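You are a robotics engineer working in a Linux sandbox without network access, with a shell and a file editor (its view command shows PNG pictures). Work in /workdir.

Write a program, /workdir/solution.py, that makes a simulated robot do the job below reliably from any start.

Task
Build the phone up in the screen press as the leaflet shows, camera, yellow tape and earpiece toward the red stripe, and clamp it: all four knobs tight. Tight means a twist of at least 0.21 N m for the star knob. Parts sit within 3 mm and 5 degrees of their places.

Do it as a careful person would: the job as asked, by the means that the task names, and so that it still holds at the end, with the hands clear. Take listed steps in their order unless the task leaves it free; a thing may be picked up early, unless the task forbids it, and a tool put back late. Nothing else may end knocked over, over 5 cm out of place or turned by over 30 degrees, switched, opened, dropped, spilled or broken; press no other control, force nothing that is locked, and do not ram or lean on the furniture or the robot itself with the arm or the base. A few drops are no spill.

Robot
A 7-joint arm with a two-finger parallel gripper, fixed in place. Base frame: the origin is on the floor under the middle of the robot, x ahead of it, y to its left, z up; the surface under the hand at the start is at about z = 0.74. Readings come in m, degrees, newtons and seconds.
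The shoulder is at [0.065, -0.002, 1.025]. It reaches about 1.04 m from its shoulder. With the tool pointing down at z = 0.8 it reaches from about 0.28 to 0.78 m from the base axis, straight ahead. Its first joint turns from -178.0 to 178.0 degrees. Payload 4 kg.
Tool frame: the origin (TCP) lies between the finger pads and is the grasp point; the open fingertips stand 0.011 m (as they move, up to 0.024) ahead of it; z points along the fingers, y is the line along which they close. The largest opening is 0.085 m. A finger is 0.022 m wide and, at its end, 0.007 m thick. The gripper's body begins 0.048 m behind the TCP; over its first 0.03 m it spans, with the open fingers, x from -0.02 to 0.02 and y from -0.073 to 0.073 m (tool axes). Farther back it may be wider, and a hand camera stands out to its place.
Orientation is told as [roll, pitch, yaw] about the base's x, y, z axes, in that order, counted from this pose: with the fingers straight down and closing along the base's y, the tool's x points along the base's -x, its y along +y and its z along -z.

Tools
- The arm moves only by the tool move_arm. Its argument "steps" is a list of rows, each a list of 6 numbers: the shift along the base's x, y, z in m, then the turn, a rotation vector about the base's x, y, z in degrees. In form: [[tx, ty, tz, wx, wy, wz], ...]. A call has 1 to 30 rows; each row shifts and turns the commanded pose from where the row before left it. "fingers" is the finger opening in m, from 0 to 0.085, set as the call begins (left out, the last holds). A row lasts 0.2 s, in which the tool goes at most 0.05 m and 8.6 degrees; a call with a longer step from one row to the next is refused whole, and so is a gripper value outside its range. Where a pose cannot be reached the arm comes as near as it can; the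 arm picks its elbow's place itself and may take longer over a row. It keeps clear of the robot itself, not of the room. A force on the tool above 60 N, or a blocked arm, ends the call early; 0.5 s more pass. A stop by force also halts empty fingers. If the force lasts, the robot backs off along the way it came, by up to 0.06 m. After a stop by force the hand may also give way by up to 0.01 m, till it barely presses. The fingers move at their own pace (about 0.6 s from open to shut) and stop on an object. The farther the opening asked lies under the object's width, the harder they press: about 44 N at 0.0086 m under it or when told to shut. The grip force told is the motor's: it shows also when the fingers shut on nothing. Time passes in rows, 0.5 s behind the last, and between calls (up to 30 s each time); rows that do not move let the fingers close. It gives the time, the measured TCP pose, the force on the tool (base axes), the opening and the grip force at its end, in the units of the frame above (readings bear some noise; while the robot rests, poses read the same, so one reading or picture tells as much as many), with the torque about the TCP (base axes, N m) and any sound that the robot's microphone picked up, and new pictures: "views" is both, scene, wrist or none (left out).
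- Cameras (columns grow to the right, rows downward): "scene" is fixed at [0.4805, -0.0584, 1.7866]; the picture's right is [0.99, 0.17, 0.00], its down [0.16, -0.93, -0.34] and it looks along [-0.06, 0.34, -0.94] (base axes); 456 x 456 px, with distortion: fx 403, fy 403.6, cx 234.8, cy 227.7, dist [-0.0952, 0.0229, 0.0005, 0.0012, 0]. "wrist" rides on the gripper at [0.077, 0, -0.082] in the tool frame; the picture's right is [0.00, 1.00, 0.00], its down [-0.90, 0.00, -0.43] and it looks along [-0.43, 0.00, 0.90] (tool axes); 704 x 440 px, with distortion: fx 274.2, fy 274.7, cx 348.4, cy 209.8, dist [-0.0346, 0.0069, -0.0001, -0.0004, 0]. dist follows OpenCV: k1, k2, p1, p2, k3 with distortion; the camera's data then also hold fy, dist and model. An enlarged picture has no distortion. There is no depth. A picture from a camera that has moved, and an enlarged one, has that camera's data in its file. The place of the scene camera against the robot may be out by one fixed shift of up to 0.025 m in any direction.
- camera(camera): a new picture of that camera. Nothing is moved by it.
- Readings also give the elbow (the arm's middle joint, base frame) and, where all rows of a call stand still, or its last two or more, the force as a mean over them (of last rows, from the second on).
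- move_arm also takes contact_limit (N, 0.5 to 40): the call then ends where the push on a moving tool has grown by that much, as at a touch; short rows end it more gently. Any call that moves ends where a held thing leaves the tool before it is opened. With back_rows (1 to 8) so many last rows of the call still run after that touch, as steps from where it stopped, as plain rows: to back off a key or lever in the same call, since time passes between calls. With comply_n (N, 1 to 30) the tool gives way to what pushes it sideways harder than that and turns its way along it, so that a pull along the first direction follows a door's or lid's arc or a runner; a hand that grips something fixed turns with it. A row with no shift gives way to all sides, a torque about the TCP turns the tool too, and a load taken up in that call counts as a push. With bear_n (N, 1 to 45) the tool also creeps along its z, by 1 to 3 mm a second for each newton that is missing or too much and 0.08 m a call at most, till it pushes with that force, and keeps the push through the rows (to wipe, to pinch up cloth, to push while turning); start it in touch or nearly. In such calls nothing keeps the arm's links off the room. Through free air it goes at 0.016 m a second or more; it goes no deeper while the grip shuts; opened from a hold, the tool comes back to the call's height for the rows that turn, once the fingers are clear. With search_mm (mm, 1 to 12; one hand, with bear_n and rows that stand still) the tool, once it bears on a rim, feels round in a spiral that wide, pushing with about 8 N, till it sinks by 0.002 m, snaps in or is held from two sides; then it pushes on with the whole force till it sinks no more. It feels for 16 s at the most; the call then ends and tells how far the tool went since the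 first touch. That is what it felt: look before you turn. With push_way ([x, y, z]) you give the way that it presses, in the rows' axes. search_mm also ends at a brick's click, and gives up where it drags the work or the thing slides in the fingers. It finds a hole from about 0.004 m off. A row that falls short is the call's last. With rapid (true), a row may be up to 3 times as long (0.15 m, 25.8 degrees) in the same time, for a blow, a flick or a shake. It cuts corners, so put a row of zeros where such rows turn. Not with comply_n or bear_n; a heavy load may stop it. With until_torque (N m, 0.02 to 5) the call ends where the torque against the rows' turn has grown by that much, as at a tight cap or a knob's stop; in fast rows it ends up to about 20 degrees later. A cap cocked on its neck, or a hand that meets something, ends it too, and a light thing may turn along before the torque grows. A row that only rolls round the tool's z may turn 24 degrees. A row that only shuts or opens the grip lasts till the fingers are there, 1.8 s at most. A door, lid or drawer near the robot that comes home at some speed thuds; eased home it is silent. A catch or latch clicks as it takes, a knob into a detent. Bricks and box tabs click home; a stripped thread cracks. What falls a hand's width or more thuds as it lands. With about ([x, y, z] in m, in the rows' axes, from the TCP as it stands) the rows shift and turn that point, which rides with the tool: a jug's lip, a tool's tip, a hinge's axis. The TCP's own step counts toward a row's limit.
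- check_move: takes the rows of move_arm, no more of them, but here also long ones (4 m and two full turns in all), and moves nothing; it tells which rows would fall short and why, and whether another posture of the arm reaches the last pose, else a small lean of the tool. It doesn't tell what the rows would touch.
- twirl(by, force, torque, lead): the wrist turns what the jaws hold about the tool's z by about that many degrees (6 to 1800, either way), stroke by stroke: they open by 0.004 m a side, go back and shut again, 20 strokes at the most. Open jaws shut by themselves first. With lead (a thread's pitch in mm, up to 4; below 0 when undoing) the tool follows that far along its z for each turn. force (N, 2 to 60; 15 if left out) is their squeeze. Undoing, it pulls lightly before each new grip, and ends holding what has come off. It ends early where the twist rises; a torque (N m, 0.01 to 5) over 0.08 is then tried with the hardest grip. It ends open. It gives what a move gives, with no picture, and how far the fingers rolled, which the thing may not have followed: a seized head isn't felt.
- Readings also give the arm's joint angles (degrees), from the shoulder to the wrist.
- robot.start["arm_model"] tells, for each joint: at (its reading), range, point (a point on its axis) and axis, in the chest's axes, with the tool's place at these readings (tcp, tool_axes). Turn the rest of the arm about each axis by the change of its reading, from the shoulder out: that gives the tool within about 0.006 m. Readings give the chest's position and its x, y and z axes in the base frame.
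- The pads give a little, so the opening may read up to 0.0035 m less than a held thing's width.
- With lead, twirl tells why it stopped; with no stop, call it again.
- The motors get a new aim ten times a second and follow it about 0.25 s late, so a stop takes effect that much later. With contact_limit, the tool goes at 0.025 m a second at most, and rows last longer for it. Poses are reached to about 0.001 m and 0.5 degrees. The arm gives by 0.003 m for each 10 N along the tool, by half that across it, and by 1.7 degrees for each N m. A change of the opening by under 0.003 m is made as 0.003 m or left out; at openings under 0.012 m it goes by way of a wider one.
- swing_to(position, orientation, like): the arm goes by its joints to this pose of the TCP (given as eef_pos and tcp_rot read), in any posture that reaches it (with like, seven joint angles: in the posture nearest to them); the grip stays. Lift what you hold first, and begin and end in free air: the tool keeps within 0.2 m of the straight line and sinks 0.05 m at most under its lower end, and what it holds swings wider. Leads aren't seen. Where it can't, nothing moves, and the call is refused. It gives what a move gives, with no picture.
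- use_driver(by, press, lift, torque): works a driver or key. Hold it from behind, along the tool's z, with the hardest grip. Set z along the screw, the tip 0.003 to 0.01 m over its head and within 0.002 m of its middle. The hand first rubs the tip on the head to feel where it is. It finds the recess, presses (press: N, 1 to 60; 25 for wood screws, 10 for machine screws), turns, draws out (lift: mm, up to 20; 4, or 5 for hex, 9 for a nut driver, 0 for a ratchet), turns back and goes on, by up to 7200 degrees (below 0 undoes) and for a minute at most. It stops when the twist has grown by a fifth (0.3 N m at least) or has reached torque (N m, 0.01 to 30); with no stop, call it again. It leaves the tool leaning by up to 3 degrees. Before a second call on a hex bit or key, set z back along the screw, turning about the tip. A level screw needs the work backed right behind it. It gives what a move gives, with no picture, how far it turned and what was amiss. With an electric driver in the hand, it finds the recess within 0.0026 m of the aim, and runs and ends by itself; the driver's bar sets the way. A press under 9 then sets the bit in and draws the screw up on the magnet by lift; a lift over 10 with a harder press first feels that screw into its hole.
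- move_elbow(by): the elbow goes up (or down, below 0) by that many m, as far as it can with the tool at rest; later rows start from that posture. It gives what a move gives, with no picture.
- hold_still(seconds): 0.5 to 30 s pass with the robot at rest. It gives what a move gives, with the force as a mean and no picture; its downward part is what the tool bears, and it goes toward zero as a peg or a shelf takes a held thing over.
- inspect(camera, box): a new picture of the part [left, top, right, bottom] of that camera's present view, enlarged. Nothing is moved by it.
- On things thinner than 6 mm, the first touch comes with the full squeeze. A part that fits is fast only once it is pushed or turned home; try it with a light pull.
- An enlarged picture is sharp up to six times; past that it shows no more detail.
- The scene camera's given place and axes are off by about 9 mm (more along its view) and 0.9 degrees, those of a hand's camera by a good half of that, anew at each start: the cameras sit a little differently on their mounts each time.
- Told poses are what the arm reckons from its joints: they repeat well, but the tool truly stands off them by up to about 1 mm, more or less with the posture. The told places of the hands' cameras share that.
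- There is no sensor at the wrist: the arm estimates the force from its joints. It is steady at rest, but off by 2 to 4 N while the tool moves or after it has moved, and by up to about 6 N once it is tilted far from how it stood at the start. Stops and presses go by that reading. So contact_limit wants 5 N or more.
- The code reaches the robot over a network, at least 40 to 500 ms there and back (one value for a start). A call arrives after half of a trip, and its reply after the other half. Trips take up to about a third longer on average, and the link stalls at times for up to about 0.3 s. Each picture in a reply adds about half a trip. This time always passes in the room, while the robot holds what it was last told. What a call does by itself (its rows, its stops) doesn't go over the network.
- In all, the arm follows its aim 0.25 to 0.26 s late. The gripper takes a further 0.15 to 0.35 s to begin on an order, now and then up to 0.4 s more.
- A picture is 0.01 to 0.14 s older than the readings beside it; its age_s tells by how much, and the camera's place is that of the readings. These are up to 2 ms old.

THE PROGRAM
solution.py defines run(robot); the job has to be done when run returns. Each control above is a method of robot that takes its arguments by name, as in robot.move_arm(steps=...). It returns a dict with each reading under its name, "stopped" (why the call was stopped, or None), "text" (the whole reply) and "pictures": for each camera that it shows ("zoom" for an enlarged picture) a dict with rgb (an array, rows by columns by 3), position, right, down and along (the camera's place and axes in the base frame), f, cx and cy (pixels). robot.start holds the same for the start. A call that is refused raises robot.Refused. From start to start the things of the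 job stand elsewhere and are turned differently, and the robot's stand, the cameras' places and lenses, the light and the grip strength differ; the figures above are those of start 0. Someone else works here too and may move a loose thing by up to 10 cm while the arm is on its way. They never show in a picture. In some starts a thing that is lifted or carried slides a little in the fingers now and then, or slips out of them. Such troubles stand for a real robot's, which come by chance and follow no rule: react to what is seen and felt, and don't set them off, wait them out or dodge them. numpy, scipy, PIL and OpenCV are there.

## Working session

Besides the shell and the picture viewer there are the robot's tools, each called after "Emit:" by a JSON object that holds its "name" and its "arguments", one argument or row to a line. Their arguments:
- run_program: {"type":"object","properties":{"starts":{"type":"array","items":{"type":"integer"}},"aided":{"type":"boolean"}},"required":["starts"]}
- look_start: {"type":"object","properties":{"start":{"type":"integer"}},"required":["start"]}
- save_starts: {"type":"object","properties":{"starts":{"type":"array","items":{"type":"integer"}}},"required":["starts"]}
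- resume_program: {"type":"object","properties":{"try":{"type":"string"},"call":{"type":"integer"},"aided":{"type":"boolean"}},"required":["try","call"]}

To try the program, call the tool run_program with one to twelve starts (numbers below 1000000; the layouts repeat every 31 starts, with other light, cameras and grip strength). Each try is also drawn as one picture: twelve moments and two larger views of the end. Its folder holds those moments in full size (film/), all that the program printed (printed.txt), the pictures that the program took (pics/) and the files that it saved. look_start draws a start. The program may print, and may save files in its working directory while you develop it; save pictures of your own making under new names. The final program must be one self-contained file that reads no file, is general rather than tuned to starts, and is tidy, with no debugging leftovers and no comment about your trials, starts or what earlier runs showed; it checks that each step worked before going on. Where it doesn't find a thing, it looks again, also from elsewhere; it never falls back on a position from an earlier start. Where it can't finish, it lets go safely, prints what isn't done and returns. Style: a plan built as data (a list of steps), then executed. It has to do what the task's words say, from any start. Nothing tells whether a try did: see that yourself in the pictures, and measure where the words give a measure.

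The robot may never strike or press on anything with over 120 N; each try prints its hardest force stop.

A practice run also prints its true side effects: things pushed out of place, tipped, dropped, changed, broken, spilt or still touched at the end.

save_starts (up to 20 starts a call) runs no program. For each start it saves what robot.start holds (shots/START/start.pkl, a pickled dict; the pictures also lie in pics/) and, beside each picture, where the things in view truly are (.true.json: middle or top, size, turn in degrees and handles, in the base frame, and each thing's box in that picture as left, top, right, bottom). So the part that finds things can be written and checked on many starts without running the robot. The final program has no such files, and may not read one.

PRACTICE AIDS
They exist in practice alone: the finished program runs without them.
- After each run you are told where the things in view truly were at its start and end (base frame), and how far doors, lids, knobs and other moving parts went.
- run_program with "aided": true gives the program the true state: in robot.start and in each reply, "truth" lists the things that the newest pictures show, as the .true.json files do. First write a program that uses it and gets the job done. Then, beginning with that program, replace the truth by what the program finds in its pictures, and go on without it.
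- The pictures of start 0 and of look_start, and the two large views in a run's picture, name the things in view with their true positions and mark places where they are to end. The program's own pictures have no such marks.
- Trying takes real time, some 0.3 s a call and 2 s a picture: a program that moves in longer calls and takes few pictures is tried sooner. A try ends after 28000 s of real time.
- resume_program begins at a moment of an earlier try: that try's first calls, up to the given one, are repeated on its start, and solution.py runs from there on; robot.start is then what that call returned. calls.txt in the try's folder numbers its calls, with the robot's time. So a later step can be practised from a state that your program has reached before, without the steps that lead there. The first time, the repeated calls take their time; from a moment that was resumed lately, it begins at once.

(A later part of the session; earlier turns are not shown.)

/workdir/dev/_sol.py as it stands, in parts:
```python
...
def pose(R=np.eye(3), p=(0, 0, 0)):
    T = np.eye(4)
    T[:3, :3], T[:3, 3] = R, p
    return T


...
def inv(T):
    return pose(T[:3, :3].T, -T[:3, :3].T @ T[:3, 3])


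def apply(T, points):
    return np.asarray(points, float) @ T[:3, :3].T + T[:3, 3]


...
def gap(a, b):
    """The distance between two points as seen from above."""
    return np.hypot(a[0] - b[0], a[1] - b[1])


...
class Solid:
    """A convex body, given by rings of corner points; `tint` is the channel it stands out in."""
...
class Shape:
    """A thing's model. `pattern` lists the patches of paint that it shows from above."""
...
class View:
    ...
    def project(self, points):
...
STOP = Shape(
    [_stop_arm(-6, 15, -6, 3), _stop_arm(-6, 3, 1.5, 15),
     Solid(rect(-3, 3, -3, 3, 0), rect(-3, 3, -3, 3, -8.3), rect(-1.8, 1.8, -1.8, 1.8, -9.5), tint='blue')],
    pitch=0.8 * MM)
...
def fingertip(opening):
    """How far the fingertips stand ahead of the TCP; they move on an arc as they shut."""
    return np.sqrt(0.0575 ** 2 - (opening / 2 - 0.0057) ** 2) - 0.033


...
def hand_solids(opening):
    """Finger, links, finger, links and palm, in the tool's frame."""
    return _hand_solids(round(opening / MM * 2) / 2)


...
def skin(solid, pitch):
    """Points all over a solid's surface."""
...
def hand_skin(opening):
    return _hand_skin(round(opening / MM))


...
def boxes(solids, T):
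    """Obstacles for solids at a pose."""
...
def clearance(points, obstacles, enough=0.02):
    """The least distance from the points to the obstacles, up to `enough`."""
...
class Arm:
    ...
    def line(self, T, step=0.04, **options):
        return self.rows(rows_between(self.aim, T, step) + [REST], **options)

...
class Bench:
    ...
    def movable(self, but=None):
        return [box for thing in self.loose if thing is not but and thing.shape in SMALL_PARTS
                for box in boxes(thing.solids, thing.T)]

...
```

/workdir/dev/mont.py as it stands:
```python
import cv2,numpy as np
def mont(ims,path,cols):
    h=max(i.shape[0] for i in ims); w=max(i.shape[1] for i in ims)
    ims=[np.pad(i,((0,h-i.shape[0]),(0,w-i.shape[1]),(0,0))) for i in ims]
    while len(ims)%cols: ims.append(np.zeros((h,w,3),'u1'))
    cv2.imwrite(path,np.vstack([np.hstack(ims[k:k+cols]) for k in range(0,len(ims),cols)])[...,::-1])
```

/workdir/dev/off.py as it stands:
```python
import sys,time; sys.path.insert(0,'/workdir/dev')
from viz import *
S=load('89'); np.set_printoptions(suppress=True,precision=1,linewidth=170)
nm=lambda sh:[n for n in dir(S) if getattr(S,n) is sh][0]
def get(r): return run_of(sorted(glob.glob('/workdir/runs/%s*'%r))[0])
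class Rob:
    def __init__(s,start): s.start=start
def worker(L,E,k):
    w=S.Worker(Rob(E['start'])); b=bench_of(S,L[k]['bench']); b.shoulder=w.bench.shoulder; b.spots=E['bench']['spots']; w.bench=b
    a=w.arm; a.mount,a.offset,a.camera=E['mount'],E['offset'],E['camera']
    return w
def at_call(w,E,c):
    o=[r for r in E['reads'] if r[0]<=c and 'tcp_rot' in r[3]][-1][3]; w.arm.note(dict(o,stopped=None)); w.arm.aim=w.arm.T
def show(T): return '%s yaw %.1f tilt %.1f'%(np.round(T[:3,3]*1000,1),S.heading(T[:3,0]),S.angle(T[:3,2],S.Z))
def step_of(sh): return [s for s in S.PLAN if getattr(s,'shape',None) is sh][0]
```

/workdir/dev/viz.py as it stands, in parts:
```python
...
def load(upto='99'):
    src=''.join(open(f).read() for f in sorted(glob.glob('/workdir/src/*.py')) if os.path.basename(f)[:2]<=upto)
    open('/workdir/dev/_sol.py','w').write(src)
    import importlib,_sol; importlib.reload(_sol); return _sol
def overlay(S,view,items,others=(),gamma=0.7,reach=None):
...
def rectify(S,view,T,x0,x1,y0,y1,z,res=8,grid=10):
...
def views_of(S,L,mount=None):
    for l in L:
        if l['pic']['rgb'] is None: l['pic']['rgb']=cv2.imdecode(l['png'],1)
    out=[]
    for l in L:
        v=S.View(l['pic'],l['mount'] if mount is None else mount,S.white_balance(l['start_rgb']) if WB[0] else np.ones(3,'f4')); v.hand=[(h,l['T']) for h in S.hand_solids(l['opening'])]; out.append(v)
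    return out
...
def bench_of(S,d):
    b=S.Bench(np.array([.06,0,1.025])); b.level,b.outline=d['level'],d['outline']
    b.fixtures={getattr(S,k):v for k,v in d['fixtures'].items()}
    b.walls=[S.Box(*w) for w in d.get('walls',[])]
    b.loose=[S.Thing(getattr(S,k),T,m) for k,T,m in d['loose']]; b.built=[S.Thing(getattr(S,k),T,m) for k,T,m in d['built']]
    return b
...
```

```bash
cd /workdir; cat > dev/q1.py <<'E'
import sys; sys.path.insert(0,'dev')
from off import *
L,E=get('077_start1112')
for k in (17,18,19,20,21,22,23,24,25):
    w=worker(L,E,k)
    print(k,L[k]['tag'],L[k]['call'],[(nm(t.shape),t.measured,show(t.T)) for t in w.bench.loose if t.shape is S.STOP])
w=worker(L,E,24); b=w.bench
stops=[t for t in b.loose if t.shape is S.STOP]
tgt=min(stops,key=lambda t:S.gap(t.middle,np.array([.39,.06,0])))
nb=min(stops,key=lambda t:S.gap(t.middle,np.array([.39,.015,0])))
for c in (68,70,71,73):
    at_call(w,E,c)
    for op in (0.036,0.030):
        pts=S.apply(w.arm.T,S.hand_skin(op))
        print(c,op,S.clearance(pts,b.movable(tgt))*1e3,S.clearance(pts,S.boxes(nb.solids,nb.T))*1e3)
ims=[]
for k in (21,23,24,25):
    v=views_of(S,[L[k]])[0]; ims.append(overlay(S,v,[(S.STOP,nb.T)],[]))
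mont(ims,'dev/m.png',2)
E
python3 dev/q1.py
```

```text
17 examine_small 54 [('STOP', False, '[397.5  57.7 752.3] yaw 0.0 tilt 0.0'), ('STOP', False, '[419.8 236.8 752.3] yaw 0.0 tilt 0.0'), ('STOP', False, '[384.1  15.7 752.3] yaw 0.0 tilt 0.0'), ('STOP', False, '[ 370.1 -163.7  752.3] yaw 0.0 tilt 0.0')]
18 examine_small 55 [('STOP', False, '[397.5  57.7 752.3] yaw 0.0 tilt 0.0'), ('STOP', False, '[419.8 236.8 752.3] yaw 0.0 tilt 0.0'), ('STOP', False, '[384.1  15.7 752.3] yaw 0.0 tilt 0.0'), ('STOP', False, '[ 370.1 -163.7  752.3] yaw 0.0 tilt 0.0')]
19 examine_small 56 [('STOP', False, '[397.5  57.7 752.3] yaw 0.0 tilt 0.0'), ('STOP', False, '[419.8 236.8 752.3] yaw 0.0 tilt 0.0'), ('STOP', False, '[384.1  15.7 752.3] yaw 0.0 tilt 0.0'), ('STOP', False, '[ 370.1 -163.7  752.3] yaw 0.0 tilt 0.0')]
20 examine_small 59 [('STOP', False, '[397.5  57.7 752.3] yaw 0.0 tilt 0.0'), ('STOP', False, '[419.8 236.8 752.3] yaw 0.0 tilt 0.0'), ('STOP', False, '[384.1  15.7 752.3] yaw 0.0 tilt 0.0'), ('STOP', False, '[ 370.1 -163.7  752.3] yaw 0.0 tilt 0.0')]
21 examine_small 60 [('STOP', False, '[397.5  57.7 752.3] yaw 0.0 tilt 0.0'), ('STOP', False, '[419.8 236.8 752.3] yaw 0.0 tilt 0.0'), ('STOP', False, '[384.1  15.7 752.3] yaw 0.0 tilt 0.0'), ('STOP', False, '[ 370.1 -163.7  752.3] yaw 0.0 tilt 0.0')]
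22 examine_small 63 [('STOP', False, '[397.5  57.7 752.3] yaw 0.0 tilt 0.0'), ('STOP', False, '[419.8 236.8 752.3] yaw 0.0 tilt 0.0'), ('STOP', False, '[384.1  15.7 752.3] yaw 0.0 tilt 0.0'), ('STOP', False, '[ 370.1 -163.7  752.3] yaw 0.0 tilt 0.0')]
23 examine_small 64 [('STOP', False, '[397.5  57.7 752.3] yaw 0.0 tilt 0.0'), ('STOP', False, '[419.8 236.8 752.3] yaw 0.0 tilt 0.0'), ('STOP', False, '[384.1  15.7 752.3] yaw 0.0 tilt 0.0'), ('STOP', False, '[ 370.1 -163.7  752.3] yaw 0.0 tilt 0.0')]
24 pick 69 [('STOP', True, '[389.7  59.7 749.3] yaw -76.2 tilt 42.7'), ('STOP', False, '[419.8 236.8 752.3] yaw 0.0 tilt 0.0'), ('STOP', True, '[391.3  19.5 756.6] yaw -175.3 tilt 0.0'), ('STOP', False, '[ 370.1 -163.7  752.3] yaw 0.0 tilt 0.0')]
25 regard 75 [('STOP', False, '[419.8 236.8 752.3] yaw 0.0 tilt 0.0'), ('STOP', True, '[391.3  19.5 756.6] yaw -175.3 tilt 0.0'), ('STOP', False, '[ 370.1 -163.7  752.3] yaw 0.0 tilt 0.0')]
68 0.036 12.911490587526655 12.911490587526655
68 0.03 12.82166296093533 12.82166296093533
70 0.036 2.8439394627323513 2.8439394627323513
70 0.03 5.839827639425274 5.839827639425274
71 0.036 3.0308680840953564 3.0308680840953564
71 0.03 6.014413463264108 6.014413463264108
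73 0.036 3.060736184698274 3.060736184698274
73 0.03 6.055975410399241 6.055975410399241
```

View /workdir/dev/m.png

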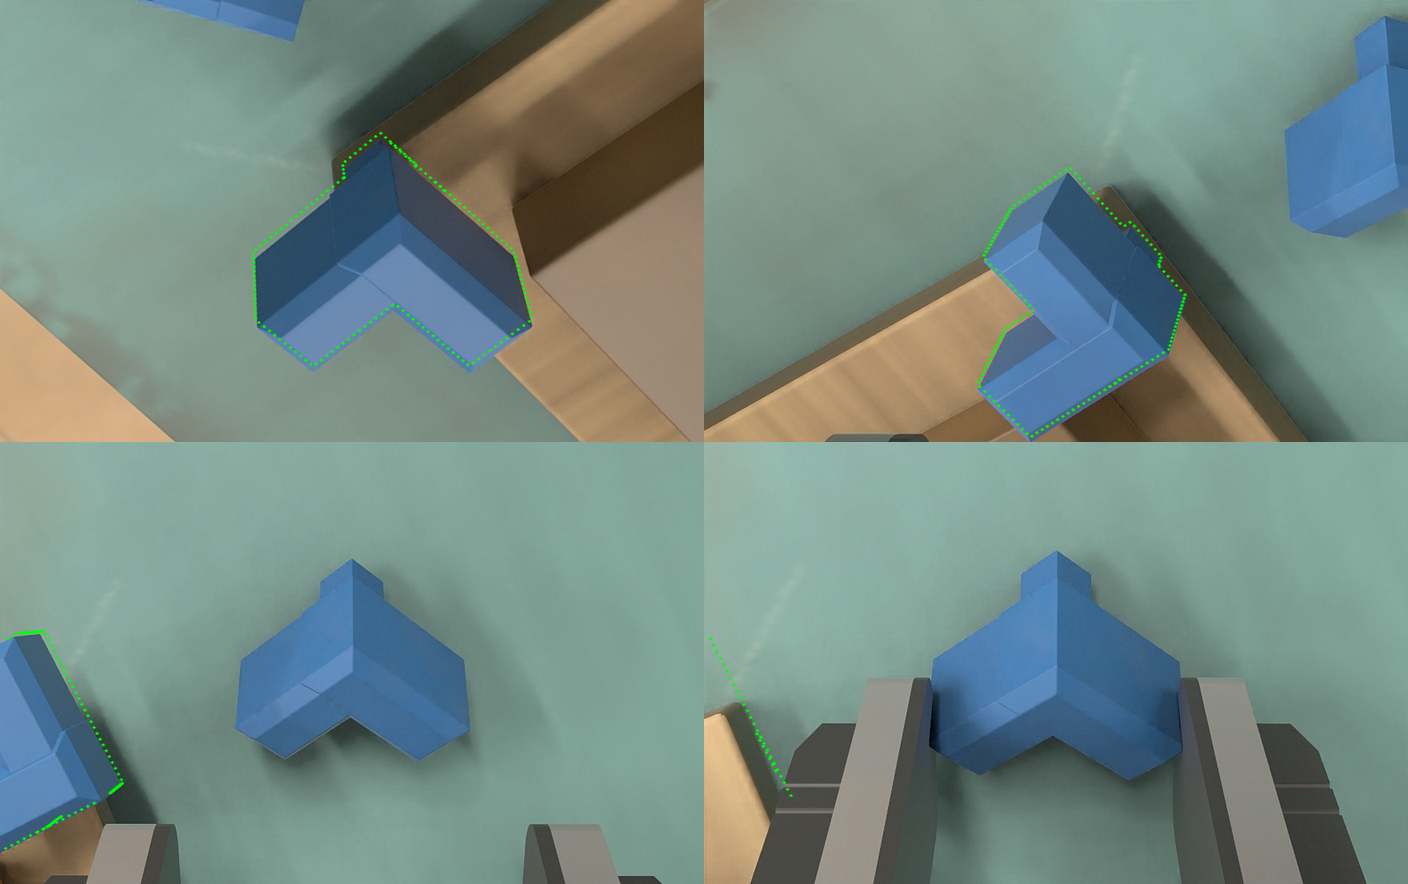

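```bash
cd /workdir; ls runs/077_start1112/film runs/077_start1112/pics | head -40; sed -n 62,85p runs/077_start1112/calls.txt | cut -c1-200; python3 - <<'E'
import pickle,numpy as np
E=pickle.load(open('/workdir/runs/077_start1112/extra.pkl','rb'))
for c,n,k,o in E['reads']:
    if 64<=c<=80: print(c,n,{a:b for a,b in o.items() if a not in ('pictures','text','chest axes','chest position','joint angles','elbow')})
E
```

```text
runs/077_start1112/film:
00_0s.png
01_25s.png
02_66s.png
03_88s.png
04_122s.png
05_177s.png
06_216s.png
07_273s.png
08_326s.png
09_382s.png
10_484s.png
11_544s.png

runs/077_start1112/pics:
000_scene.json
000_scene.png
000_wrist.json
000_wrist.png
004_wrist.json
004_wrist.png
007_wrist.json
007_wrist.png
011_wrist.json
011_wrist.png
014_wrist.json
014_wrist.png
018_wrist.json
018_wrist.png
021_wrist.json
021_wrist.png
025_wrist.json
025_wrist.png
028_wrist.json
028_wrist.png
032_wrist.json
032_wrist.png
035_wrist.json
035_wrist.png
039_zoom.json
62 131.4 s hold_still
63 131.5 s inspect
64 131.6 s inspect
65 153.0 s move_arm
66 153.8 s move_arm
67 156.0 s swing_to
68 157.2 s hold_still
69 157.2 s inspect
70 159.1 s move_arm
71 160.8 s move_arm
72 162.4 s move_arm
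73 163.2 s move_arm
74 164.3 s hold_still
75 164.4 s inspect
76 166.1 s move_arm
77 167.2 s move_arm
78 168.8 s swing_to
79 176.9 s swing_to
80 178.0 s swing_to
81 179.2 s hold_still
82 179.3 s inspect
83 179.4 s inspect
84 181.5 s move_arm
85 181.6 s inspect
64 inspect {'stopped': None, '5.21 times; it has an f, cx and cy of its own': ''}
65 move_arm {'stopped': None, 't': 153.0, 'eef_pos': [0.4046, 0.0578, 0.8201], 'tcp_rot': [0.2, -0.1, -30.5], 'wrist_force': [0.7, 0.4, 0.1], 'mean force': [0.55, 0.37, 0.04], 'wrist_torque': [-0.18, 0.09, 0.05], 'opening': 0.0355, 'gripper_force': 0.1, "joints allow a turn about the tool's z of": [360.0, -100.0]}
66 move_arm {'stopped': None, 't': 153.8, 'eef_pos': [0.4046, 0.0578, 0.8201], 'tcp_rot': [0.2, -0.2, -30.5], 'wrist_force': [0.6, 0.3, 0.2], 'mean force': [0.56, 0.37, 0.1], 'wrist_torque': [-0.17, 0.08, 0.05], 'opening': 0.0355, 'gripper_force': 0.0, "joints allow a turn about the tool's z of": [360.0, -100.0]}
67 swing_to {'stopped': None, 't': 156.0, 'eef_pos': [0.4242, 0.0457, 0.8008], 'tcp_rot': [-0.1, 22.8, -22.5], 'wrist_force': [-1.1, 1.4, -1.6], 'wrist_torque': [-0.22, -0.19, 0.02], 'opening': 0.0355, 'gripper_force': 0.0}
68 hold_still {'stopped': None, 't': 157.2, 'eef_pos': [0.4241, 0.0457, 0.8009], 'tcp_rot': [-0.1, 22.8, -22.5], 'wrist_force': [-1.1, 1.6, -1.7], 'mean force': [-1.02, 1.53, -1.64], 'wrist_torque': [-0.25, -0.17, 0.04], 'opening': 0.0355, 'gripper_force': 0.0}
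69 inspect {'stopped': None, '4.59 times; it has an f, cx and cy of its own': ''}
70 move_arm {'stopped': None, 't': 159.1, 'eef_pos': [0.4148, 0.0498, 0.7767], 'tcp_rot': [-0.1, 22.8, -22.0], 'wrist_force': [-0.4, 1.6, 0.6], 'wrist_torque': [-0.04, -0.06, 0.4], 'opening': 0.0355, 'gripper_force': 0.0, "joints allow a turn about the tool's z of": [360.0, -80.0]}
71 move_arm {'stopped': None, 't': 160.8, 'eef_pos': [0.4115, 0.0513, 0.7684], 'tcp_rot': [-0.1, 22.8, -22.0], 'wrist_force': [-0.4, 1.3, 0.7], 'wrist_torque': [0.17, -0.17, 0.36], 'opening': 0.0355, 'gripper_force': 0.2, "joints allow a turn about the tool's z of": [360.0, -80.0], 'heard': 'thud'}
72 move_arm {'stopped': None, 't': 162.4, 'eef_pos': [0.4116, 0.0513, 0.7686], 'tcp_rot': [-0.1, 22.8, -22.0], 'wrist_force': [-0.4, 1.2, 0.6], 'mean force': [-0.43, 1.15, 0.61], 'wrist_torque': [0.19, -0.15, 0.36], 'opening': 0.0295, 'gripper_force': 17.9, "joints allow a turn about the tool's z of": [360.0, -80.0]}
73 move_arm {'stopped': None, 't': 163.2, 'eef_pos': [0.4116, 0.0513, 0.7686], 'tcp_rot': [-0.1, 22.8, -22.0], 'wrist_force': [-0.6, 1.1, 0.6], 'mean force': [-0.44, 1.12, 0.58], 'wrist_torque': [0.19, -0.17, 0.34], 'opening': 0.0295, 'gripper_force': 17.2, "joints allow a turn about the tool's z of": [360.0, -80.0]}
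74 hold_still {'stopped': None, 't': 164.3, 'eef_pos': [0.4116, 0.0513, 0.7686], 'tcp_rot': [-0.1, 22.8, -22.0], 'wrist_force': [-0.5, 1.1, 0.5], 'mean force': [-0.43, 1.14, 0.57], 'wrist_torque': [0.2, -0.16, 0.35], 'opening': 0.0295, 'gripper_force': 17.3}
75 inspect {'stopped': None, '4.09 times; it has an f, cx and cy of its own': ''}
76 move_arm {'stopped': None, 't': 166.1, 'eef_pos': [0.4119, 0.0515, 0.7806], 'tcp_rot': [-0.1, 22.8, -22.0], 'wrist_force': [0.1, 1.6, -1.3], 'wrist_torque': [-0.04, 0.04, 0.13], 'opening': 0.0295, 'gripper_force': 17.0, "joints allow a turn about the tool's z of": [360.0, -80.0]}
77 move_arm {'stopped': None, 't': 167.2, 'eef_pos': [0.4116, 0.0511, 0.7984], 'tcp_rot': [-0.1, 22.8, -22.0], 'wrist_force': [0.0, 1.9, -0.9], 'wrist_torque': [-0.25, 0.0, 0.0], 'opening': 0.0295, 'gripper_force': 17.2, "joints allow a turn about the tool's z of": [360.0, -90.0]}
78 swing_to {'stopped': None, 't': 168.8, 'eef_pos': [0.4116, 0.051, 0.8594], 'tcp_rot': [-0.2, 22.8, -22.0], 'wrist_force': [-0.5, 0.8, 0.0], 'wrist_torque': [0.06, -0.21, -0.12], 'opening': 0.0295, 'gripper_force': 17.2}
79 swing_to {'stopped': None, 't': 176.9, 'eef_pos': [0.5696, 0.2336, 0.8753], 'tcp_rot': [0.0, -19.9, -134.5], 'wrist_force': [-0.2, 0.8, -1.4], 'wrist_torque': [-0.11, -0.06, 0.17], 'opening': 0.0295, 'gripper_force': 17.9}
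80 swing_to {'stopped': None, 't': 178.0, 'eef_pos': [0.5698, 0.2335, 0.815], 'tcp_rot': [0.0, -19.9, -134.5], 'wrist_force': [-0.7, 0.3, -0.4], 'wrist_torque': [0.06, -0.16, 0.31], 'opening': 0.0295, 'gripper_force': 17.0}
```

```bash
cd /workdir; cat > dev/q2.py <<'E'
import sys; sys.path.insert(0,'dev')
from off import *
L,E=get('077_start1112')
w=worker(L,E,24); b=w.bench
stops=[t for t in b.loose if t.shape is S.STOP]
nb=min(stops,key=lambda t:S.gap(t.middle,np.array([.39,.015,0])))
for c in (68,70,71):
    at_call(w,E,c)
    P=S.apply(S.inv(w.arm.T)@nb.T,S.STOP.points)*1e3
    print(c,'tip',S.fingertip(.0355)*1e3); print(P[np.argsort(-P[:,1])][:8])
ims=[]
for k,op in ((25,0.0295),(51,0.085)):
    v=views_of(S,[L[k]])[0]; T=L[k]['T']
    im=v.rgb.copy() if hasattr(v,'rgb') else None
    sh=S.Shape(S.hand_solids(op)) if False else None
    im=overlay(S,v,[],[])
    for s in S.hand_solids(op)[:4]:
        uv=v.project(S.apply(T,s.points))
        uv=uv[0] if isinstance(uv,tuple) else uv
        h=S.ConvexHull(s.points)
        for i in range(len(uv)):
            for j in range(i):
                d=np.abs(s.points[i]-s.points[j])
                if (d[1]+d[2]<1e-6) or (d[0]<1e-6 and abs(i-j) in (2,len(uv)-2)):
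                    cv2.line(im,tuple(np.int32(uv[i][:2])),tuple(np.int32(uv[j][:2])),(0,255,0),1)
    ims.append(cv2.resize(im,None,fx=1.5,fy=1.5))
mont(ims,'dev/m.png',2)
E
python3 dev/q2.py; cat dev/viz.py | head -60
```

```text
68 tip 23.22319361260084
[[ -1.2 -28.1  47.6]
 [  3.5 -28.1  36.6]
 [  4.7 -30.2  35.4]
 [ -3.2 -32.2  55.8]
 [  0.  -32.2  48.1]
 [ -3.2 -33.8  57.1]
 [ -4.3 -34.8  46.3]
 [  0.3 -34.8  35.2]]
70 tip 23.22319361260084
[[ -0.9 -28.3  21.5]
 [  3.7 -28.4  10.4]
 [  4.9 -30.4   9.3]
 [ -2.9 -32.4  29.6]
 [  0.3 -32.4  22. ]
 [ -2.9 -34.   31. ]
 [  2.  -35.   31.7]
 [ -4.  -35.   20.2]]
71 tip 23.22319361260084
[[ -1.  -28.5  12.4]
 [  3.6 -28.5   1.4]
 [  4.8 -30.5   0.2]
 [ -3.  -32.5  20.6]
 [  0.2 -32.5  12.9]
 [ -3.  -34.1  21.9]
 [  1.9 -35.2  22.7]
 [ -4.1 -35.2  11.1]]
import cv2,numpy as np,pickle,glob,os,sys
sys.path.insert(0,'/workdir/dev')
from mont import mont
def load(upto='99'):
    src=''.join(open(f).read() for f in sorted(glob.glob('/workdir/src/*.py')) if os.path.basename(f)[:2]<=upto)
    open('/workdir/dev/_sol.py','w').write(src)
    import importlib,_sol; importlib.reload(_sol); return _sol
def overlay(S,view,items,others=(),gamma=0.7,reach=None):
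    im=np.ascontiguousarray((255*(view.rgb/255.)**gamma).astype('u1'))
    for shape,T in items:
        p,px,n,t=S.edges_in_view(shape,T,view,others)
        for a,b in zip(px,n):
            cv2.circle(im,tuple(np.int32(a*16)),14,(0,255,0),-1,cv2.LINE_AA,4)
        if reach:
            m=S.match(shape,T,view,reach*1e-3,others); e=m.errors(T)*m.scale
            for a,b,k,w in zip(px,n,e,m.weights):
                if w<0.15: cv2.circle(im,tuple(np.int32(a*16)),24,(255,0,255),-1,cv2.LINE_AA,4)
                else: cv2.line(im,tuple(np.int32(a*16)),tuple(np.int32((a-b*k)*16)),(255,0,0),1,cv2.LINE_AA,4)
    return im
def rectify(S,view,T,x0,x1,y0,y1,z,res=8,grid=10):
    xs=np.arange(x0,x1,1/res); ys=np.arange(y1,y0,-1/res); A,B=np.meshgrid(xs,ys)
    im=view.sample(view.rgb,view.project(S.apply(T,np.stack([A,B,0*A+z],-1)*1e-3)))
    im=np.ascontiguousarray((255*(im/255.)**0.7).astype('u1'))
    if grid:
        for g in range(int(np.ceil(x0/grid))*grid,int(x1),grid):
            u=int(round((g-x0)*res)); im[::4,u]=(255,255,0); cv2.putText(im,str(g),(u+1,10),0,.35,(255,0,0))
        for g in range(int(np.ceil(y0/grid))*grid,int(y1),grid):
            u=min(int(round((y1-g)*res)),len(ys)-1); im[u,::4]=(255,255,0); cv2.putText(im,str(g),(0,u-1),0,.35,(255,0,0))
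    return im
def views_of(S,L,mount=None):
    for l in L:
        if l['pic']['rgb'] is None: l['pic']['rgb']=cv2.imdecode(l['png'],1)
    out=[]
    for l in L:
        v=S.View(l['pic'],l['mount'] if mount is None else mount,S.white_balance(l['start_rgb']) if WB[0] else np.ones(3,'f4')); v.hand=[(h,l['T']) for h in S.hand_solids(l['opening'])]; out.append(v)
    return out
WB=[True]
def bench_of(S,d):
    b=S.Bench(np.array([.06,0,1.025])); b.level,b.outline=d['level'],d['outline']
    b.fixtures={getattr(S,k):v for k,v in d['fixtures'].items()}
    b.walls=[S.Box(*w) for w in d.get('walls',[])]
    b.loose=[S.Thing(getattr(S,k),T,m) for k,T,m in d['loose']]; b.built=[S.Thing(getattr(S,k),T,m) for k,T,m in d['built']]
    return b
def run_of(f):
    L,E=pickle.load(open(f+'/log.pkl','rb')),pickle.load(open(f+'/extra.pkl','rb'))
    for l in L: l['start_rgb']=E['start']['pictures']['wrist']['rgb']
    return L,E
COL=np.array([(0,140,120),(200,150,90),(0,0,255),(255,255,0),(255,0,0),(128,128,128),(127,127,127),(-128,-128,-128),(120,-100,120),(60,60,-100)],float)
def paint(S,ch): return np.ascontiguousarray(np.clip(np.dstack([ch.shares[p] for p in S.PAINTS])@COL,0,255).astype('u1')[::-1])
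```

View /workdir/dev/m.png

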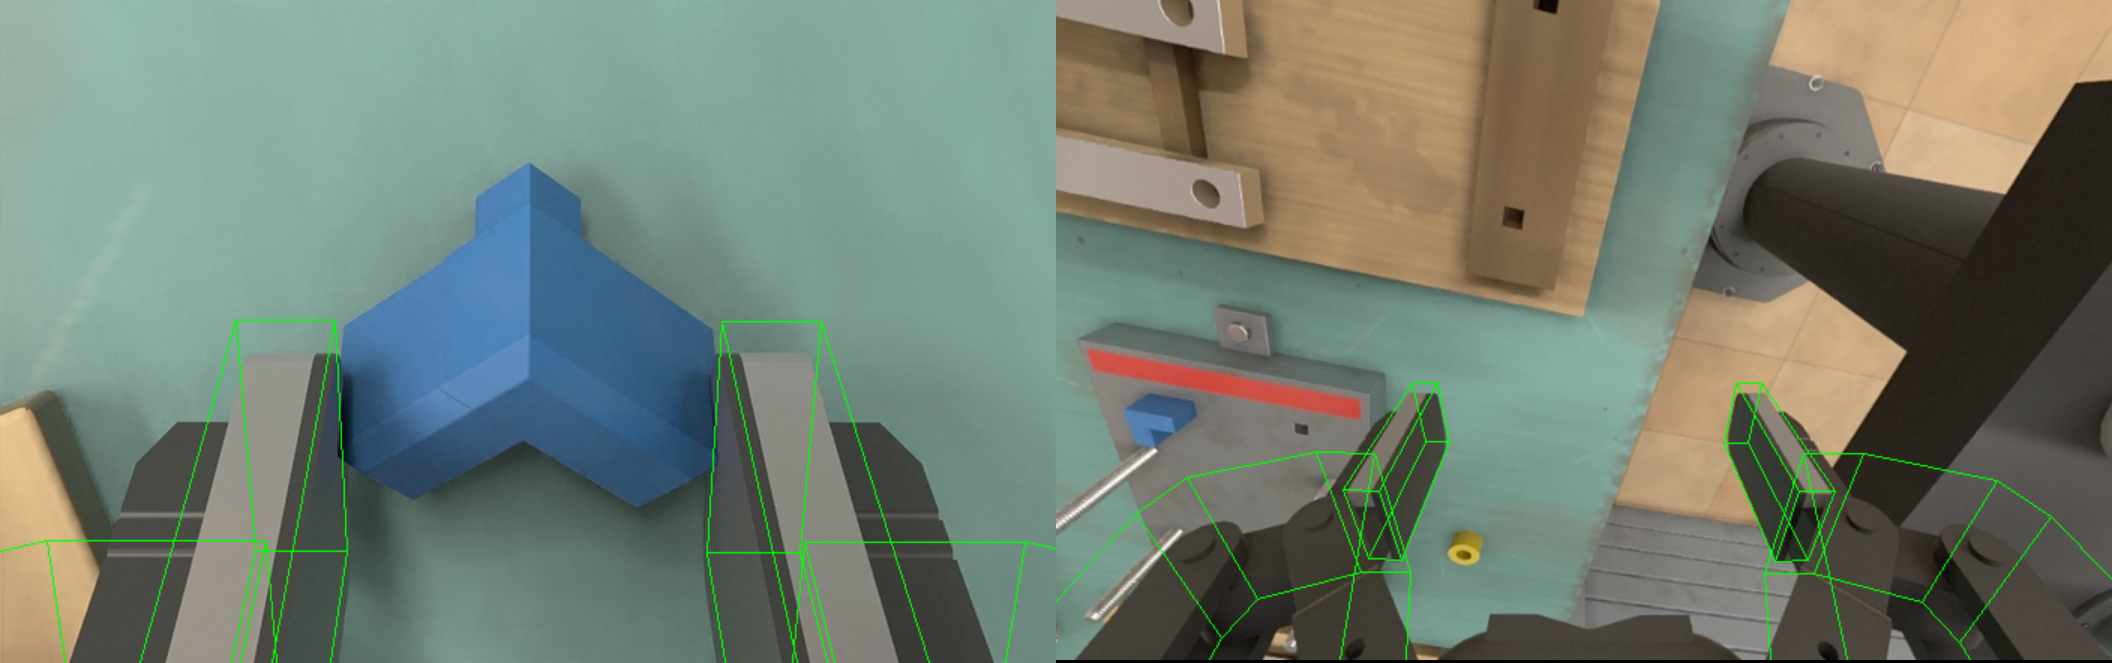

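```bash
cd /workdir; sed -n 1,75p src/20_vision.py; grep -n "hand_solids\|hand_skin\|\.hand\b" src/*.py
```

```text
# ---------------------------------------------------------------- pictures

def _ratio(a, b):
    return (a - b) / (a + b + 16)


CHANNELS = {
    'light': lambda r, g, b: np.log(r + g + b + 40) / 3,
    'dark': lambda r, g, b: -np.log(r + g + b + 40) / 3,
    'blue': lambda r, g, b: _ratio(b, 0.75 * g + 0.25 * r),
    'yellow': lambda r, g, b: _ratio(np.minimum(g, 1.2 * r), b),
    'red': lambda r, g, b: _ratio(r, g),
    'warm': lambda r, g, b: _ratio(r, b),
    'grey': lambda r, g, b: -np.hypot(r - 1.06 * g, b - 0.96 * g) / (r + g + 16),
}


TABLE_HUE, WOOD_HUE, PAD_HUE = (-0.33, -0.09), (0.26, -0.36), (0.8, -0.5)


def white_balance(rgb):
    """Gains for red, green and blue that give the table in a picture its usual hue, log(r / g) and log(b / g)."""
    r, g, b = cv2.split(cv2.GaussianBlur(np.float32(rgb), (0, 0), 1.5) + 6)
    ticks = np.arange(-0.4, 0.41, 0.02)
    counts = np.histogram2d(np.log(r / g).ravel() - TABLE_HUE[0], np.log(b / g).ravel() - TABLE_HUE[1],
                            [np.r_[ticks - 0.01, 0.41]] * 2)[0]
    likely = cv2.GaussianBlur(counts, (0, 0), 1.5) * np.exp(-np.add.outer(ticks ** 2, ticks ** 2) / 0.05)
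    red, blue = ticks[np.array(np.unravel_index(likely.argmax(), likely.shape))]
    gains = np.exp([-red, 0, -blue])
    return np.float32(gains / gains.min())


class View:
    """A picture with its camera. `mount` corrects the told camera pose, in the camera's axes."""

    def __init__(self, picture, mount=np.eye(4), gains=np.ones(3, np.float32)):
        self.rgb, self.gains = picture['rgb'], gains
        self.size = np.array(self.rgb.shape[1::-1])
        axes = np.column_stack([picture['right'], picture['down'], picture['along']])
        self.told = pose(Rotation.from_matrix(axes).as_matrix(), picture['position'])
        self.T = self.told @ mount
        self.f = np.array([picture['f'], picture.get('fy', picture['f'])])
        self.c = np.array([picture['cx'], picture['cy']])
        self.dist = np.array(picture.get('dist', np.zeros(5)), float)
        self.hand, self._cache = [], {}

    @property
    def eye(self):
        return self.T[:3, 3]

    def project(self, points):
        d = (np.asarray(points, float) - self.eye) @ self.T[:3, :3]
        depth = np.maximum(d[..., 2], 1e-4)
        x, y = d[..., 0] / depth, d[..., 1] / depth
        if self.dist.any():
            k1, k2, p1, p2, k3 = self.dist
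            r2 = np.minimum(x * x + y * y, 3.0)
            gain = 1 + r2 * (k1 + r2 * (k2 + r2 * k3))
            x, y = (x * gain + 2 * p1 * x * y + p2 * (r2 + 2 * x * x),
                    y * gain + 2 * p2 * x * y + p1 * (r2 + 2 * y * y))
        return np.stack([x, y], -1) * self.f + self.c

    def rays(self, pixels):
        pixels = (np.asarray(pixels, float).reshape(-1, 1, 2) - self.c) / self.f
        xy = cv2.undistortPoints(pixels, np.eye(3), self.dist)[:, 0]
        return unit(np.c_[xy, np.ones(len(xy))] @ self.T[:3, :3].T)

    def on_level(self, pixels, z):
        rays = self.rays(pixels)
        return self.eye + rays * (z - self.eye[2]) / np.minimum(rays[:, 2:], -1e-3)

    def scale(self, point):
        """Pixels per metre at a point."""
        return self.f[0] / max((point - self.eye) @ self.T[:3, 2], 0.01)

src/20_vision.py:45:        self.hand, self._cache = [], {}
src/20_vision.py:158:    for solid, where in list(others) + view.hand:
src/25_chart.py:66:            hidden, shares = np.float32(view.cover(view.hand, 5)), paints(view)
src/40_hand.py:12:def _hand_solids(opening):
src/40_hand.py:24:def hand_solids(opening):
src/40_hand.py:26:    return _hand_solids(round(opening / MM * 2) / 2)
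src/40_hand.py:47:def _hand_skin(opening):
src/40_hand.py:49:    return np.vstack([skin(s, p) for s, p in zip(_hand_solids(opening), pitches)]
src/40_hand.py:53:def hand_skin(opening):
src/40_hand.py:54:    return _hand_skin(round(opening / MM))
src/45_recognise.py:63:    mask &= ~view.cover(view.hand)
src/50_arm.py:15:        self.upper, self.fore, self.hand = np.linalg.norm(np.diff(joints, axis=0), axis=1)
src/50_arm.py:31:        wrist = T[:3, 3] - self.hand * T[:3, 2] - self.shoulder
src/50_arm.py:145:        view.hand = [(solid, self.T) for solid in hand_solids(self.opening)]
src/65_move.py:29:        points = [hand_skin(self.arm.opening)]
src/65_move.py:95:        points, obstacles = np.vstack([hand_skin(0.02), hand_skin(OPEN)]), self.bench.firm() + self.bench.movable()
src/65_move.py:109:                if clearance(apply(self.aloft(azimuth, out), hand_skin(OPEN)), self.bench.walls, 0.05) < 0.05:
src/75_choose.py:34:    points = apply(T, np.vstack([hand_skin(opening) for opening in openings]))
src/75_choose.py:52:        opened = apply(T, hand_skin(width + play))
src/75_choose.py:53:        return np.vstack([apply(T, hand_skin(width))] + [opened + share * way for share in (0, 0.25, 0.5, 1)])
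src/80_work.py:129:                room = clearance(np.vstack([apply(stop, hand_skin(0)) for stop in stops]), obstacles, 4 * MM)
```

```bash
cd /workdir; cat > dev/q3.py <<'E'
import sys; sys.path.insert(0,'dev')
from off import *
L,E=get('077_start1112')
for k,l in enumerate(L[:70]): print(k,l['tag'],round(l['opening']*1e3,1),l['pic']['f'] if 'f' in l['pic'] else None, end=' | ')
ims=[]
for k in (25,41,24,51):
    v=views_of(S,[L[k]])[0]; T=L[k]['T']; op=L[k]['opening']
    F=T@S.pose(np.array([[0,0,1.],[1,0,0],[0,1,0]]))   # F x= tool y, F y = tool z, F z = tool x
    for x in (11,7.5):
        im=rectify(S,v,F,op*500-5,op*500+25,-25,30,x,res=12,grid=5); cv2.putText(im,'k%d x%.1f face %.1f tip %.1f'%(k,x,op*500,S.fingertip(op)*1e3),(5,40),0,.5,(255,255,255)); ims.append(im[:660,:360])
mont(ims,'dev/m.png',4)
E
python3 dev/q3.py
```

```text
0 sweep 85.3 274.2 | 1 sweep 85.3 274.2 | 2 sweep 85.3 274.2 | 3 sweep 85.3 274.2 | 4 sweep 85.3 274.2 | 5 sweep 85.3 274.2 | 6 sweep 85.3 274.2 | 7 sweep 85.3 274.2 | 8 sweep 85.3 274.2 | 9 sweep 85.3 274.2 | 10 calibrate 85.3 506.6 | 11 calibrate 85.3 501.0 | 12 calibrate 85.3 435.4 | 13 calibrate 85.3 434.3 | 14 calibrate 85.3 458.5 | 15 calibrate 85.3 429.0 | 16 calibrate 85.3 446.3 | 17 examine_small 85.3 274.2 | 18 examine_small 85.3 1633.0 | 19 examine_small 85.3 1472.5 | 20 examine_small 85.3 1317.5 | 21 examine_small 85.3 1599.8 | 22 examine_small 85.3 1358.7 | 23 examine_small 85.3 1427.7 | 24 pick 35.5 1257.4 | 25 regard 29.5 1121.0 | 26 regard 29.5 1116.2 | 27 sight 29.5 419.0 | 28 regard 29.5 1121.0 | 29 sight 29.5 405.1 | 30 regard 29.5 1114.8 | 31 sight 36.5 430.5 | 32 inspect 36.5 1373.4 | 33 sight 85.3 294.1 | 34 inspect 85.3 1480.4 | 35 examine_small 85.3 274.2 | 36 examine_small 85.3 1414.8 | 37 examine_small 85.3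 1136.6 | 38 examine_small 85.3 1493.8 | 39 examine_small 85.3 1640.2 | 40 pick 33.3 1344.9 | 41 regard 20.8 1161.8 | 42 regard 20.8 1161.2 | 43 sight 20.8 264.9 | 44 regard 20.8 1161.2 | 45 sight 20.8 264.9 | 46 regard 20.8 1161.2 | 47 sight 26.7 264.9 | 48 inspect 26.7 1480.4 | 49 sight 85.3 432.2 | 50 inspect 85.3 1637.2 | 51 examine_small 85.3 274.2 | 52 examine_small 85.3 274.2 | 53 examine_small 85.3 1327.0 | 54 examine_small 85.3 1565.6 | 55 pick 32.8 1384.6 | 56 regard 20.8 1161.8 | 57 regard 20.8 1161.2 | 58 sight 20.8 264.9 | 59 regard 20.8 1161.2 | 60 sight 20.8 264.9 | 61 regard 20.8 1161.2 | 62 sight 27.2 264.9 | 63 inspect 27.2 1469.5 | 64 sight 85.3 386.6 | 65 inspect 85.3 1457.8 | 66 sweep 85.3 274.2 | 67 sweep 85.3 274.2 | 68 sweep 85.3 274.2 | 69 sweep 85.3 274.2 | 
```

View /workdir/dev/m.png

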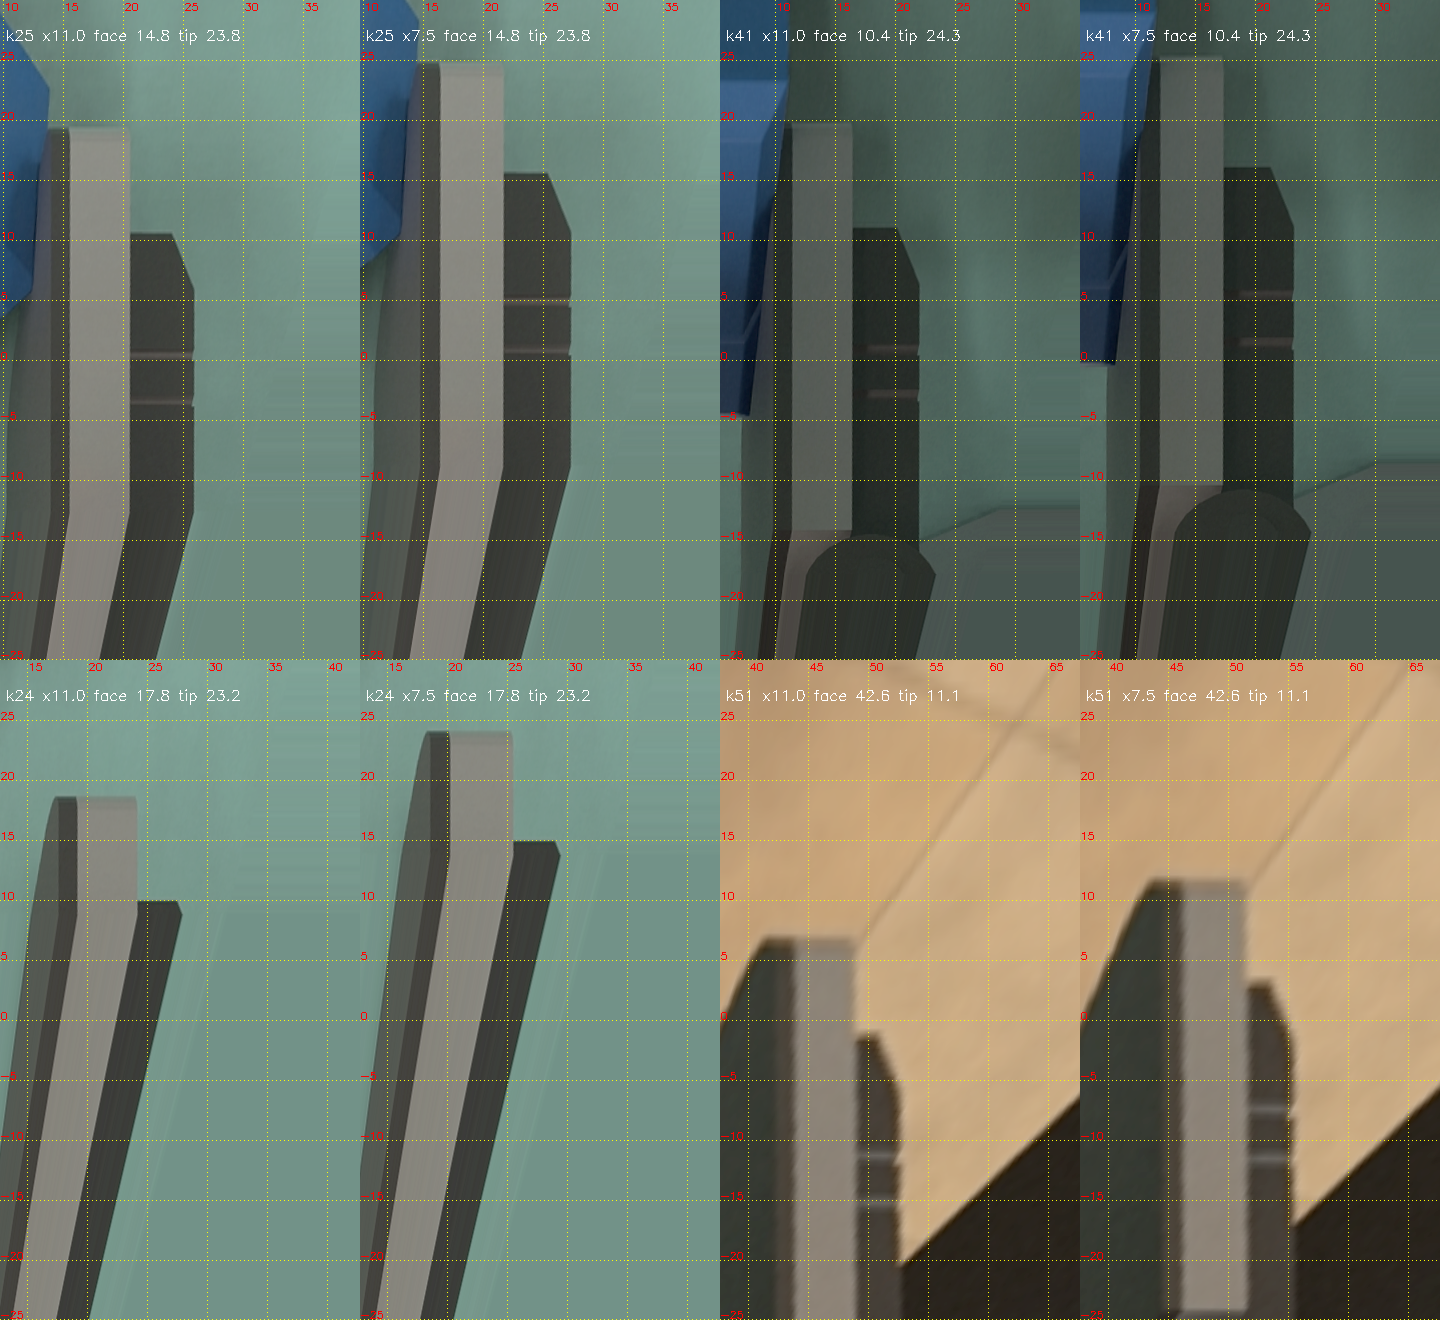

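```bash
cd /workdir; cat > dev/q4.py <<'E'
import sys; sys.path.insert(0,'dev')
from off import *
from collections import defaultdict
MM=1e-3
def extra(op,kind):
    face,tip=op*500,S.fingertip(op)/MM; out=[]
    for side in (-1,1):
        o=[(face+7,tip-7),(face+11,tip-7),(face+13,tip-12),(face+13,tip-38),(face+7,tip-38)]
        if kind: o=[(face+7,tip-7),(face+11,tip-7),(face+13,tip-12),(face+31,tip-43),(face+7,tip-43)]
        out.append(S.skin(S.Solid(np.array([(x,side*y,z) for y,z in o for x in (-7.5,7.5)])*MM),3*MM))
    return np.vstack(out)
rows=[]
for f in sorted(glob.glob('runs/07[0-7]_*'))+sorted(glob.glob('runs/06*')):
    if not os.path.exists(f+'/log.pkl'): continue
    try: L=pickle.load(open(f+'/log.pkl','rb'))
    except Exception as e: continue
    for k,l in enumerate(L):
        if l['tag']=='regard' and l['held']:
            b=bench_of(S,l['bench'])
            if S.PRESS not in b.fixtures: continue
            first=L[k-1]['tag']=='pick'
            op=L[k-1]['opening'] if first else l['opening']+0.006
            if l['T'][2,3]>0.84: continue
            firm,mov=b.firm(),b.movable()
            r=[S.clearance(S.apply(l['T'],P),o,0.008)/MM for o in (firm,mov) for P in (S.hand_skin(op),extra(op,0),extra(op,1))]
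            if min(r[1],r[2],r[4],r[5])<2: rows.append((f[5:],k,l['held'][0],'pick' if first else 'set',np.round(r,1)))
for r in rows: print(*r)
E
time python3 dev/q4.py > dev/q4.txt; wc -l dev/q4.txt; awk '{print $3,$4}' dev/q4.txt | sort | uniq -c; head -70 dev/q4.txt
```

```text
156 dev/q4.txt
      9 BAR pick
      1 KNOB pick
      7 SPACER pick
     19 STOP pick
    120 STOP set
072_start149 40 STOP pick [1.5 1.4 1.4 8.  8.  8. ]
072_start149 53 STOP set [3.5 0.4 0.7 8.  8.  8. ]
072_start149 55 STOP set [ 4.4 -0.8 -2.9  8.   8.   8. ]
072_start149 57 STOP set [ 1.7 -1.2 -3.4  8.   8.   8. ]
072_start166 18 STOP pick [1.5 1.4 1.4 8.  8.  8. ]
072_start166 39 STOP set [ 4.2 -0.2  0.4  8.   8.   8. ]
072_start166 41 STOP set [ 3.5 -1.8 -3.6  8.   8.   8. ]
072_start166 43 STOP set [ 1.5 -1.4 -3.2  8.   8.   8. ]
072_start166 63 STOP set [-0.1  1.7 -3.4  8.   8.   8. ]
072_start166 77 STOP pick [1.4 1.2 1.2 8.  8.  8. ]
072_start166 78 STOP set [5.  1.1 1.3 8.  8.  8. ]
072_start166 80 STOP set [ 5.5  0.2 -3.5  8.   8.   8. ]
072_start166 82 STOP set [ 0.6  1.2 -3.3  8.   8.   8. ]
072_start166 91 STOP pick [0.7 1.5 1.5 8.  8.  8. ]
072_start173 148 STOP set [5.2 0.8 0.8 8.  8.  8. ]
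072_start173 150 STOP set [ 4.9 -0.8 -3.4  8.   8.   8. ]
072_start173 152 STOP set [ 2.  -0.2 -3.9  8.   8.   8. ]
072_start25 27 STOP set [5.1 1.3 1.1 8.  8.  8. ]
072_start25 29 STOP set [ 5.  -0.3 -3.2  8.   8.   8. ]
072_start25 31 STOP set [ 1.3 -0.5 -2.7  8.   8.   8. ]
074_start1105 40 STOP set [4.7 0.6 0.8 8.  8.  8. ]
074_start1105 42 STOP set [ 4.5 -0.8 -3.4  8.   8.   8. ]
074_start1105 44 STOP set [ 1.9 -0.6 -3.9  8.   8.   8. ]
074_start57 81 STOP pick [ 0.8 -2.1 -2.1  8.   8.   8. ]
074_start58 38 STOP pick [ 2.4  4.2  4.2  3.6 -1.2 -3.4]
074_start58 39 STOP set [4.6 0.5 0.8 8.  8.  8. ]
074_start58 41 STOP set [ 4.6 -0.7 -3.7  8.   8.   8. ]
074_start58 43 STOP set [ 2.4 -0.3 -3.8  8.   8.   8. ]
074_start58 80 STOP set [4.6 1.  1.5 8.  8.  8. ]
074_start58 82 STOP set [ 4.4 -0.9 -3.3  8.   8.   8. ]
074_start58 84 STOP set [ 1.9 -1.2 -3.2  8.   8.   8. ]
074_start59 56 STOP set [4.6 0.6 0.8 8.  8.  8. ]
074_start59 58 STOP set [ 4.4 -0.9 -3.4  8.   8.   8. ]
074_start59 60 STOP set [ 2.1 -1.1 -3.2  8.   8.   8. ]
074_start60 47 STOP pick [2.3 1.1 1.1 8.  8.  8. ]
074_start61 20 STOP set [4.5 0.9 1.4 8.  8.  8. ]
074_start61 22 STOP set [ 3.9 -1.3 -3.3  8.   8.   8. ]
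074_start61 24 STOP set [ 1.7 -1.2 -3.3  8.   8.   8. ]
074_start61 74 STOP set [5.2 1.2 1.3 8.  8.  8. ]
074_start61 82 STOP set [4.8 1.8 1.3 8.  8.  8. ]
074_start61 84 STOP set [2.1 1.6 1.1 8.  8.  8. ]
075_start1107 32 STOP set [4.6 0.8 1.1 8.  8.  8. ]
075_start1107 34 STOP set [ 4.6 -0.7 -3.5  8.   8.   8. ]
075_start1107 36 STOP set [ 1.9 -1.2 -3.2  8.   8.   8. ]
075_start1107 57 STOP set [4.6 1.  1.6 8.  8.  8. ]
075_start1107 59 STOP set [ 4.3 -1.  -3.3  8.   8.   8. ]
075_start1107 61 STOP set [ 2.1 -0.7 -3.6  8.   8.   8. ]
075_start1107 83 STOP set [4.3 0.2 0.6 8.  8.  8. ]
075_start1107 85 STOP set [ 4.4 -0.9 -3.3  8.   8.   8. ]
075_start1107 87 STOP set [ 2.2 -0.6 -3.8  8.   8.   8. ]
075_start1107 204 SPACER pick [ 2.2 -0.5 -1.2  8.   8.   8. ]
075_start1109 32 STOP set [4.6 0.4 0.7 8.  8.  8. ]
075_start1109 34 STOP set [ 5.  -0.3 -3.6  8.   8.   8. ]
075_start1109 36 STOP set [ 1.9 -0.8 -3.4  8.   8.   8. ]
075_start121 56 STOP set [5.1 0.2 0.5 8.  8.  8. ]
075_start121 58 STOP set [ 6.1  0.4 -3.2  8.   8.   8. ]
075_start121 60 STOP set [ 1.6  0.  -3.4  8.   8.   8. ]
075_start59 56 STOP set [4.4 0.7 0.9 8.  8.  8. ]
075_start59 58 STOP set [ 5.  -0.3 -3.6  8.   8.   8. ]
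075_start59 60 STOP set [ 0.9 -1.2 -3.2  8.   8.   8. ]
077_start1112 25 STOP pick [ 2.4  4.8  4.8  3.7 -1.5 -3.4]
077_start1112 26 STOP set [4.6 1.  1.3 8.  8.  8. ]
077_start1112 28 STOP set [ 4.8 -1.  -3.2  8.   8.   8. ]
077_start1112 30 STOP set [ 1.8 -1.1 -3.3  8.   8.   8. ]
077_start1113 55 STOP set [4.7 0.5 0.8 8.  8.  8. ]
077_start1113 57 STOP set [ 4.5 -0.8 -3.5  8.   8.   8. ]
077_start1113 59 STOP set [ 1.6 -1.2 -3.2  8.   8.   8. ]
077_start1114 45 STOP pick [2.2 0.6 0.6 8.  8.  8. ]
077_start1115 19 STOP set [4.2 0.1 0.5 8.  8.  8. ]
077_start1115 21 STOP set [ 4.2 -1.1 -3.5  8.   8.   8. ]
real	1m10.654s
user	1m6.113s
sys	0m3.188s
```

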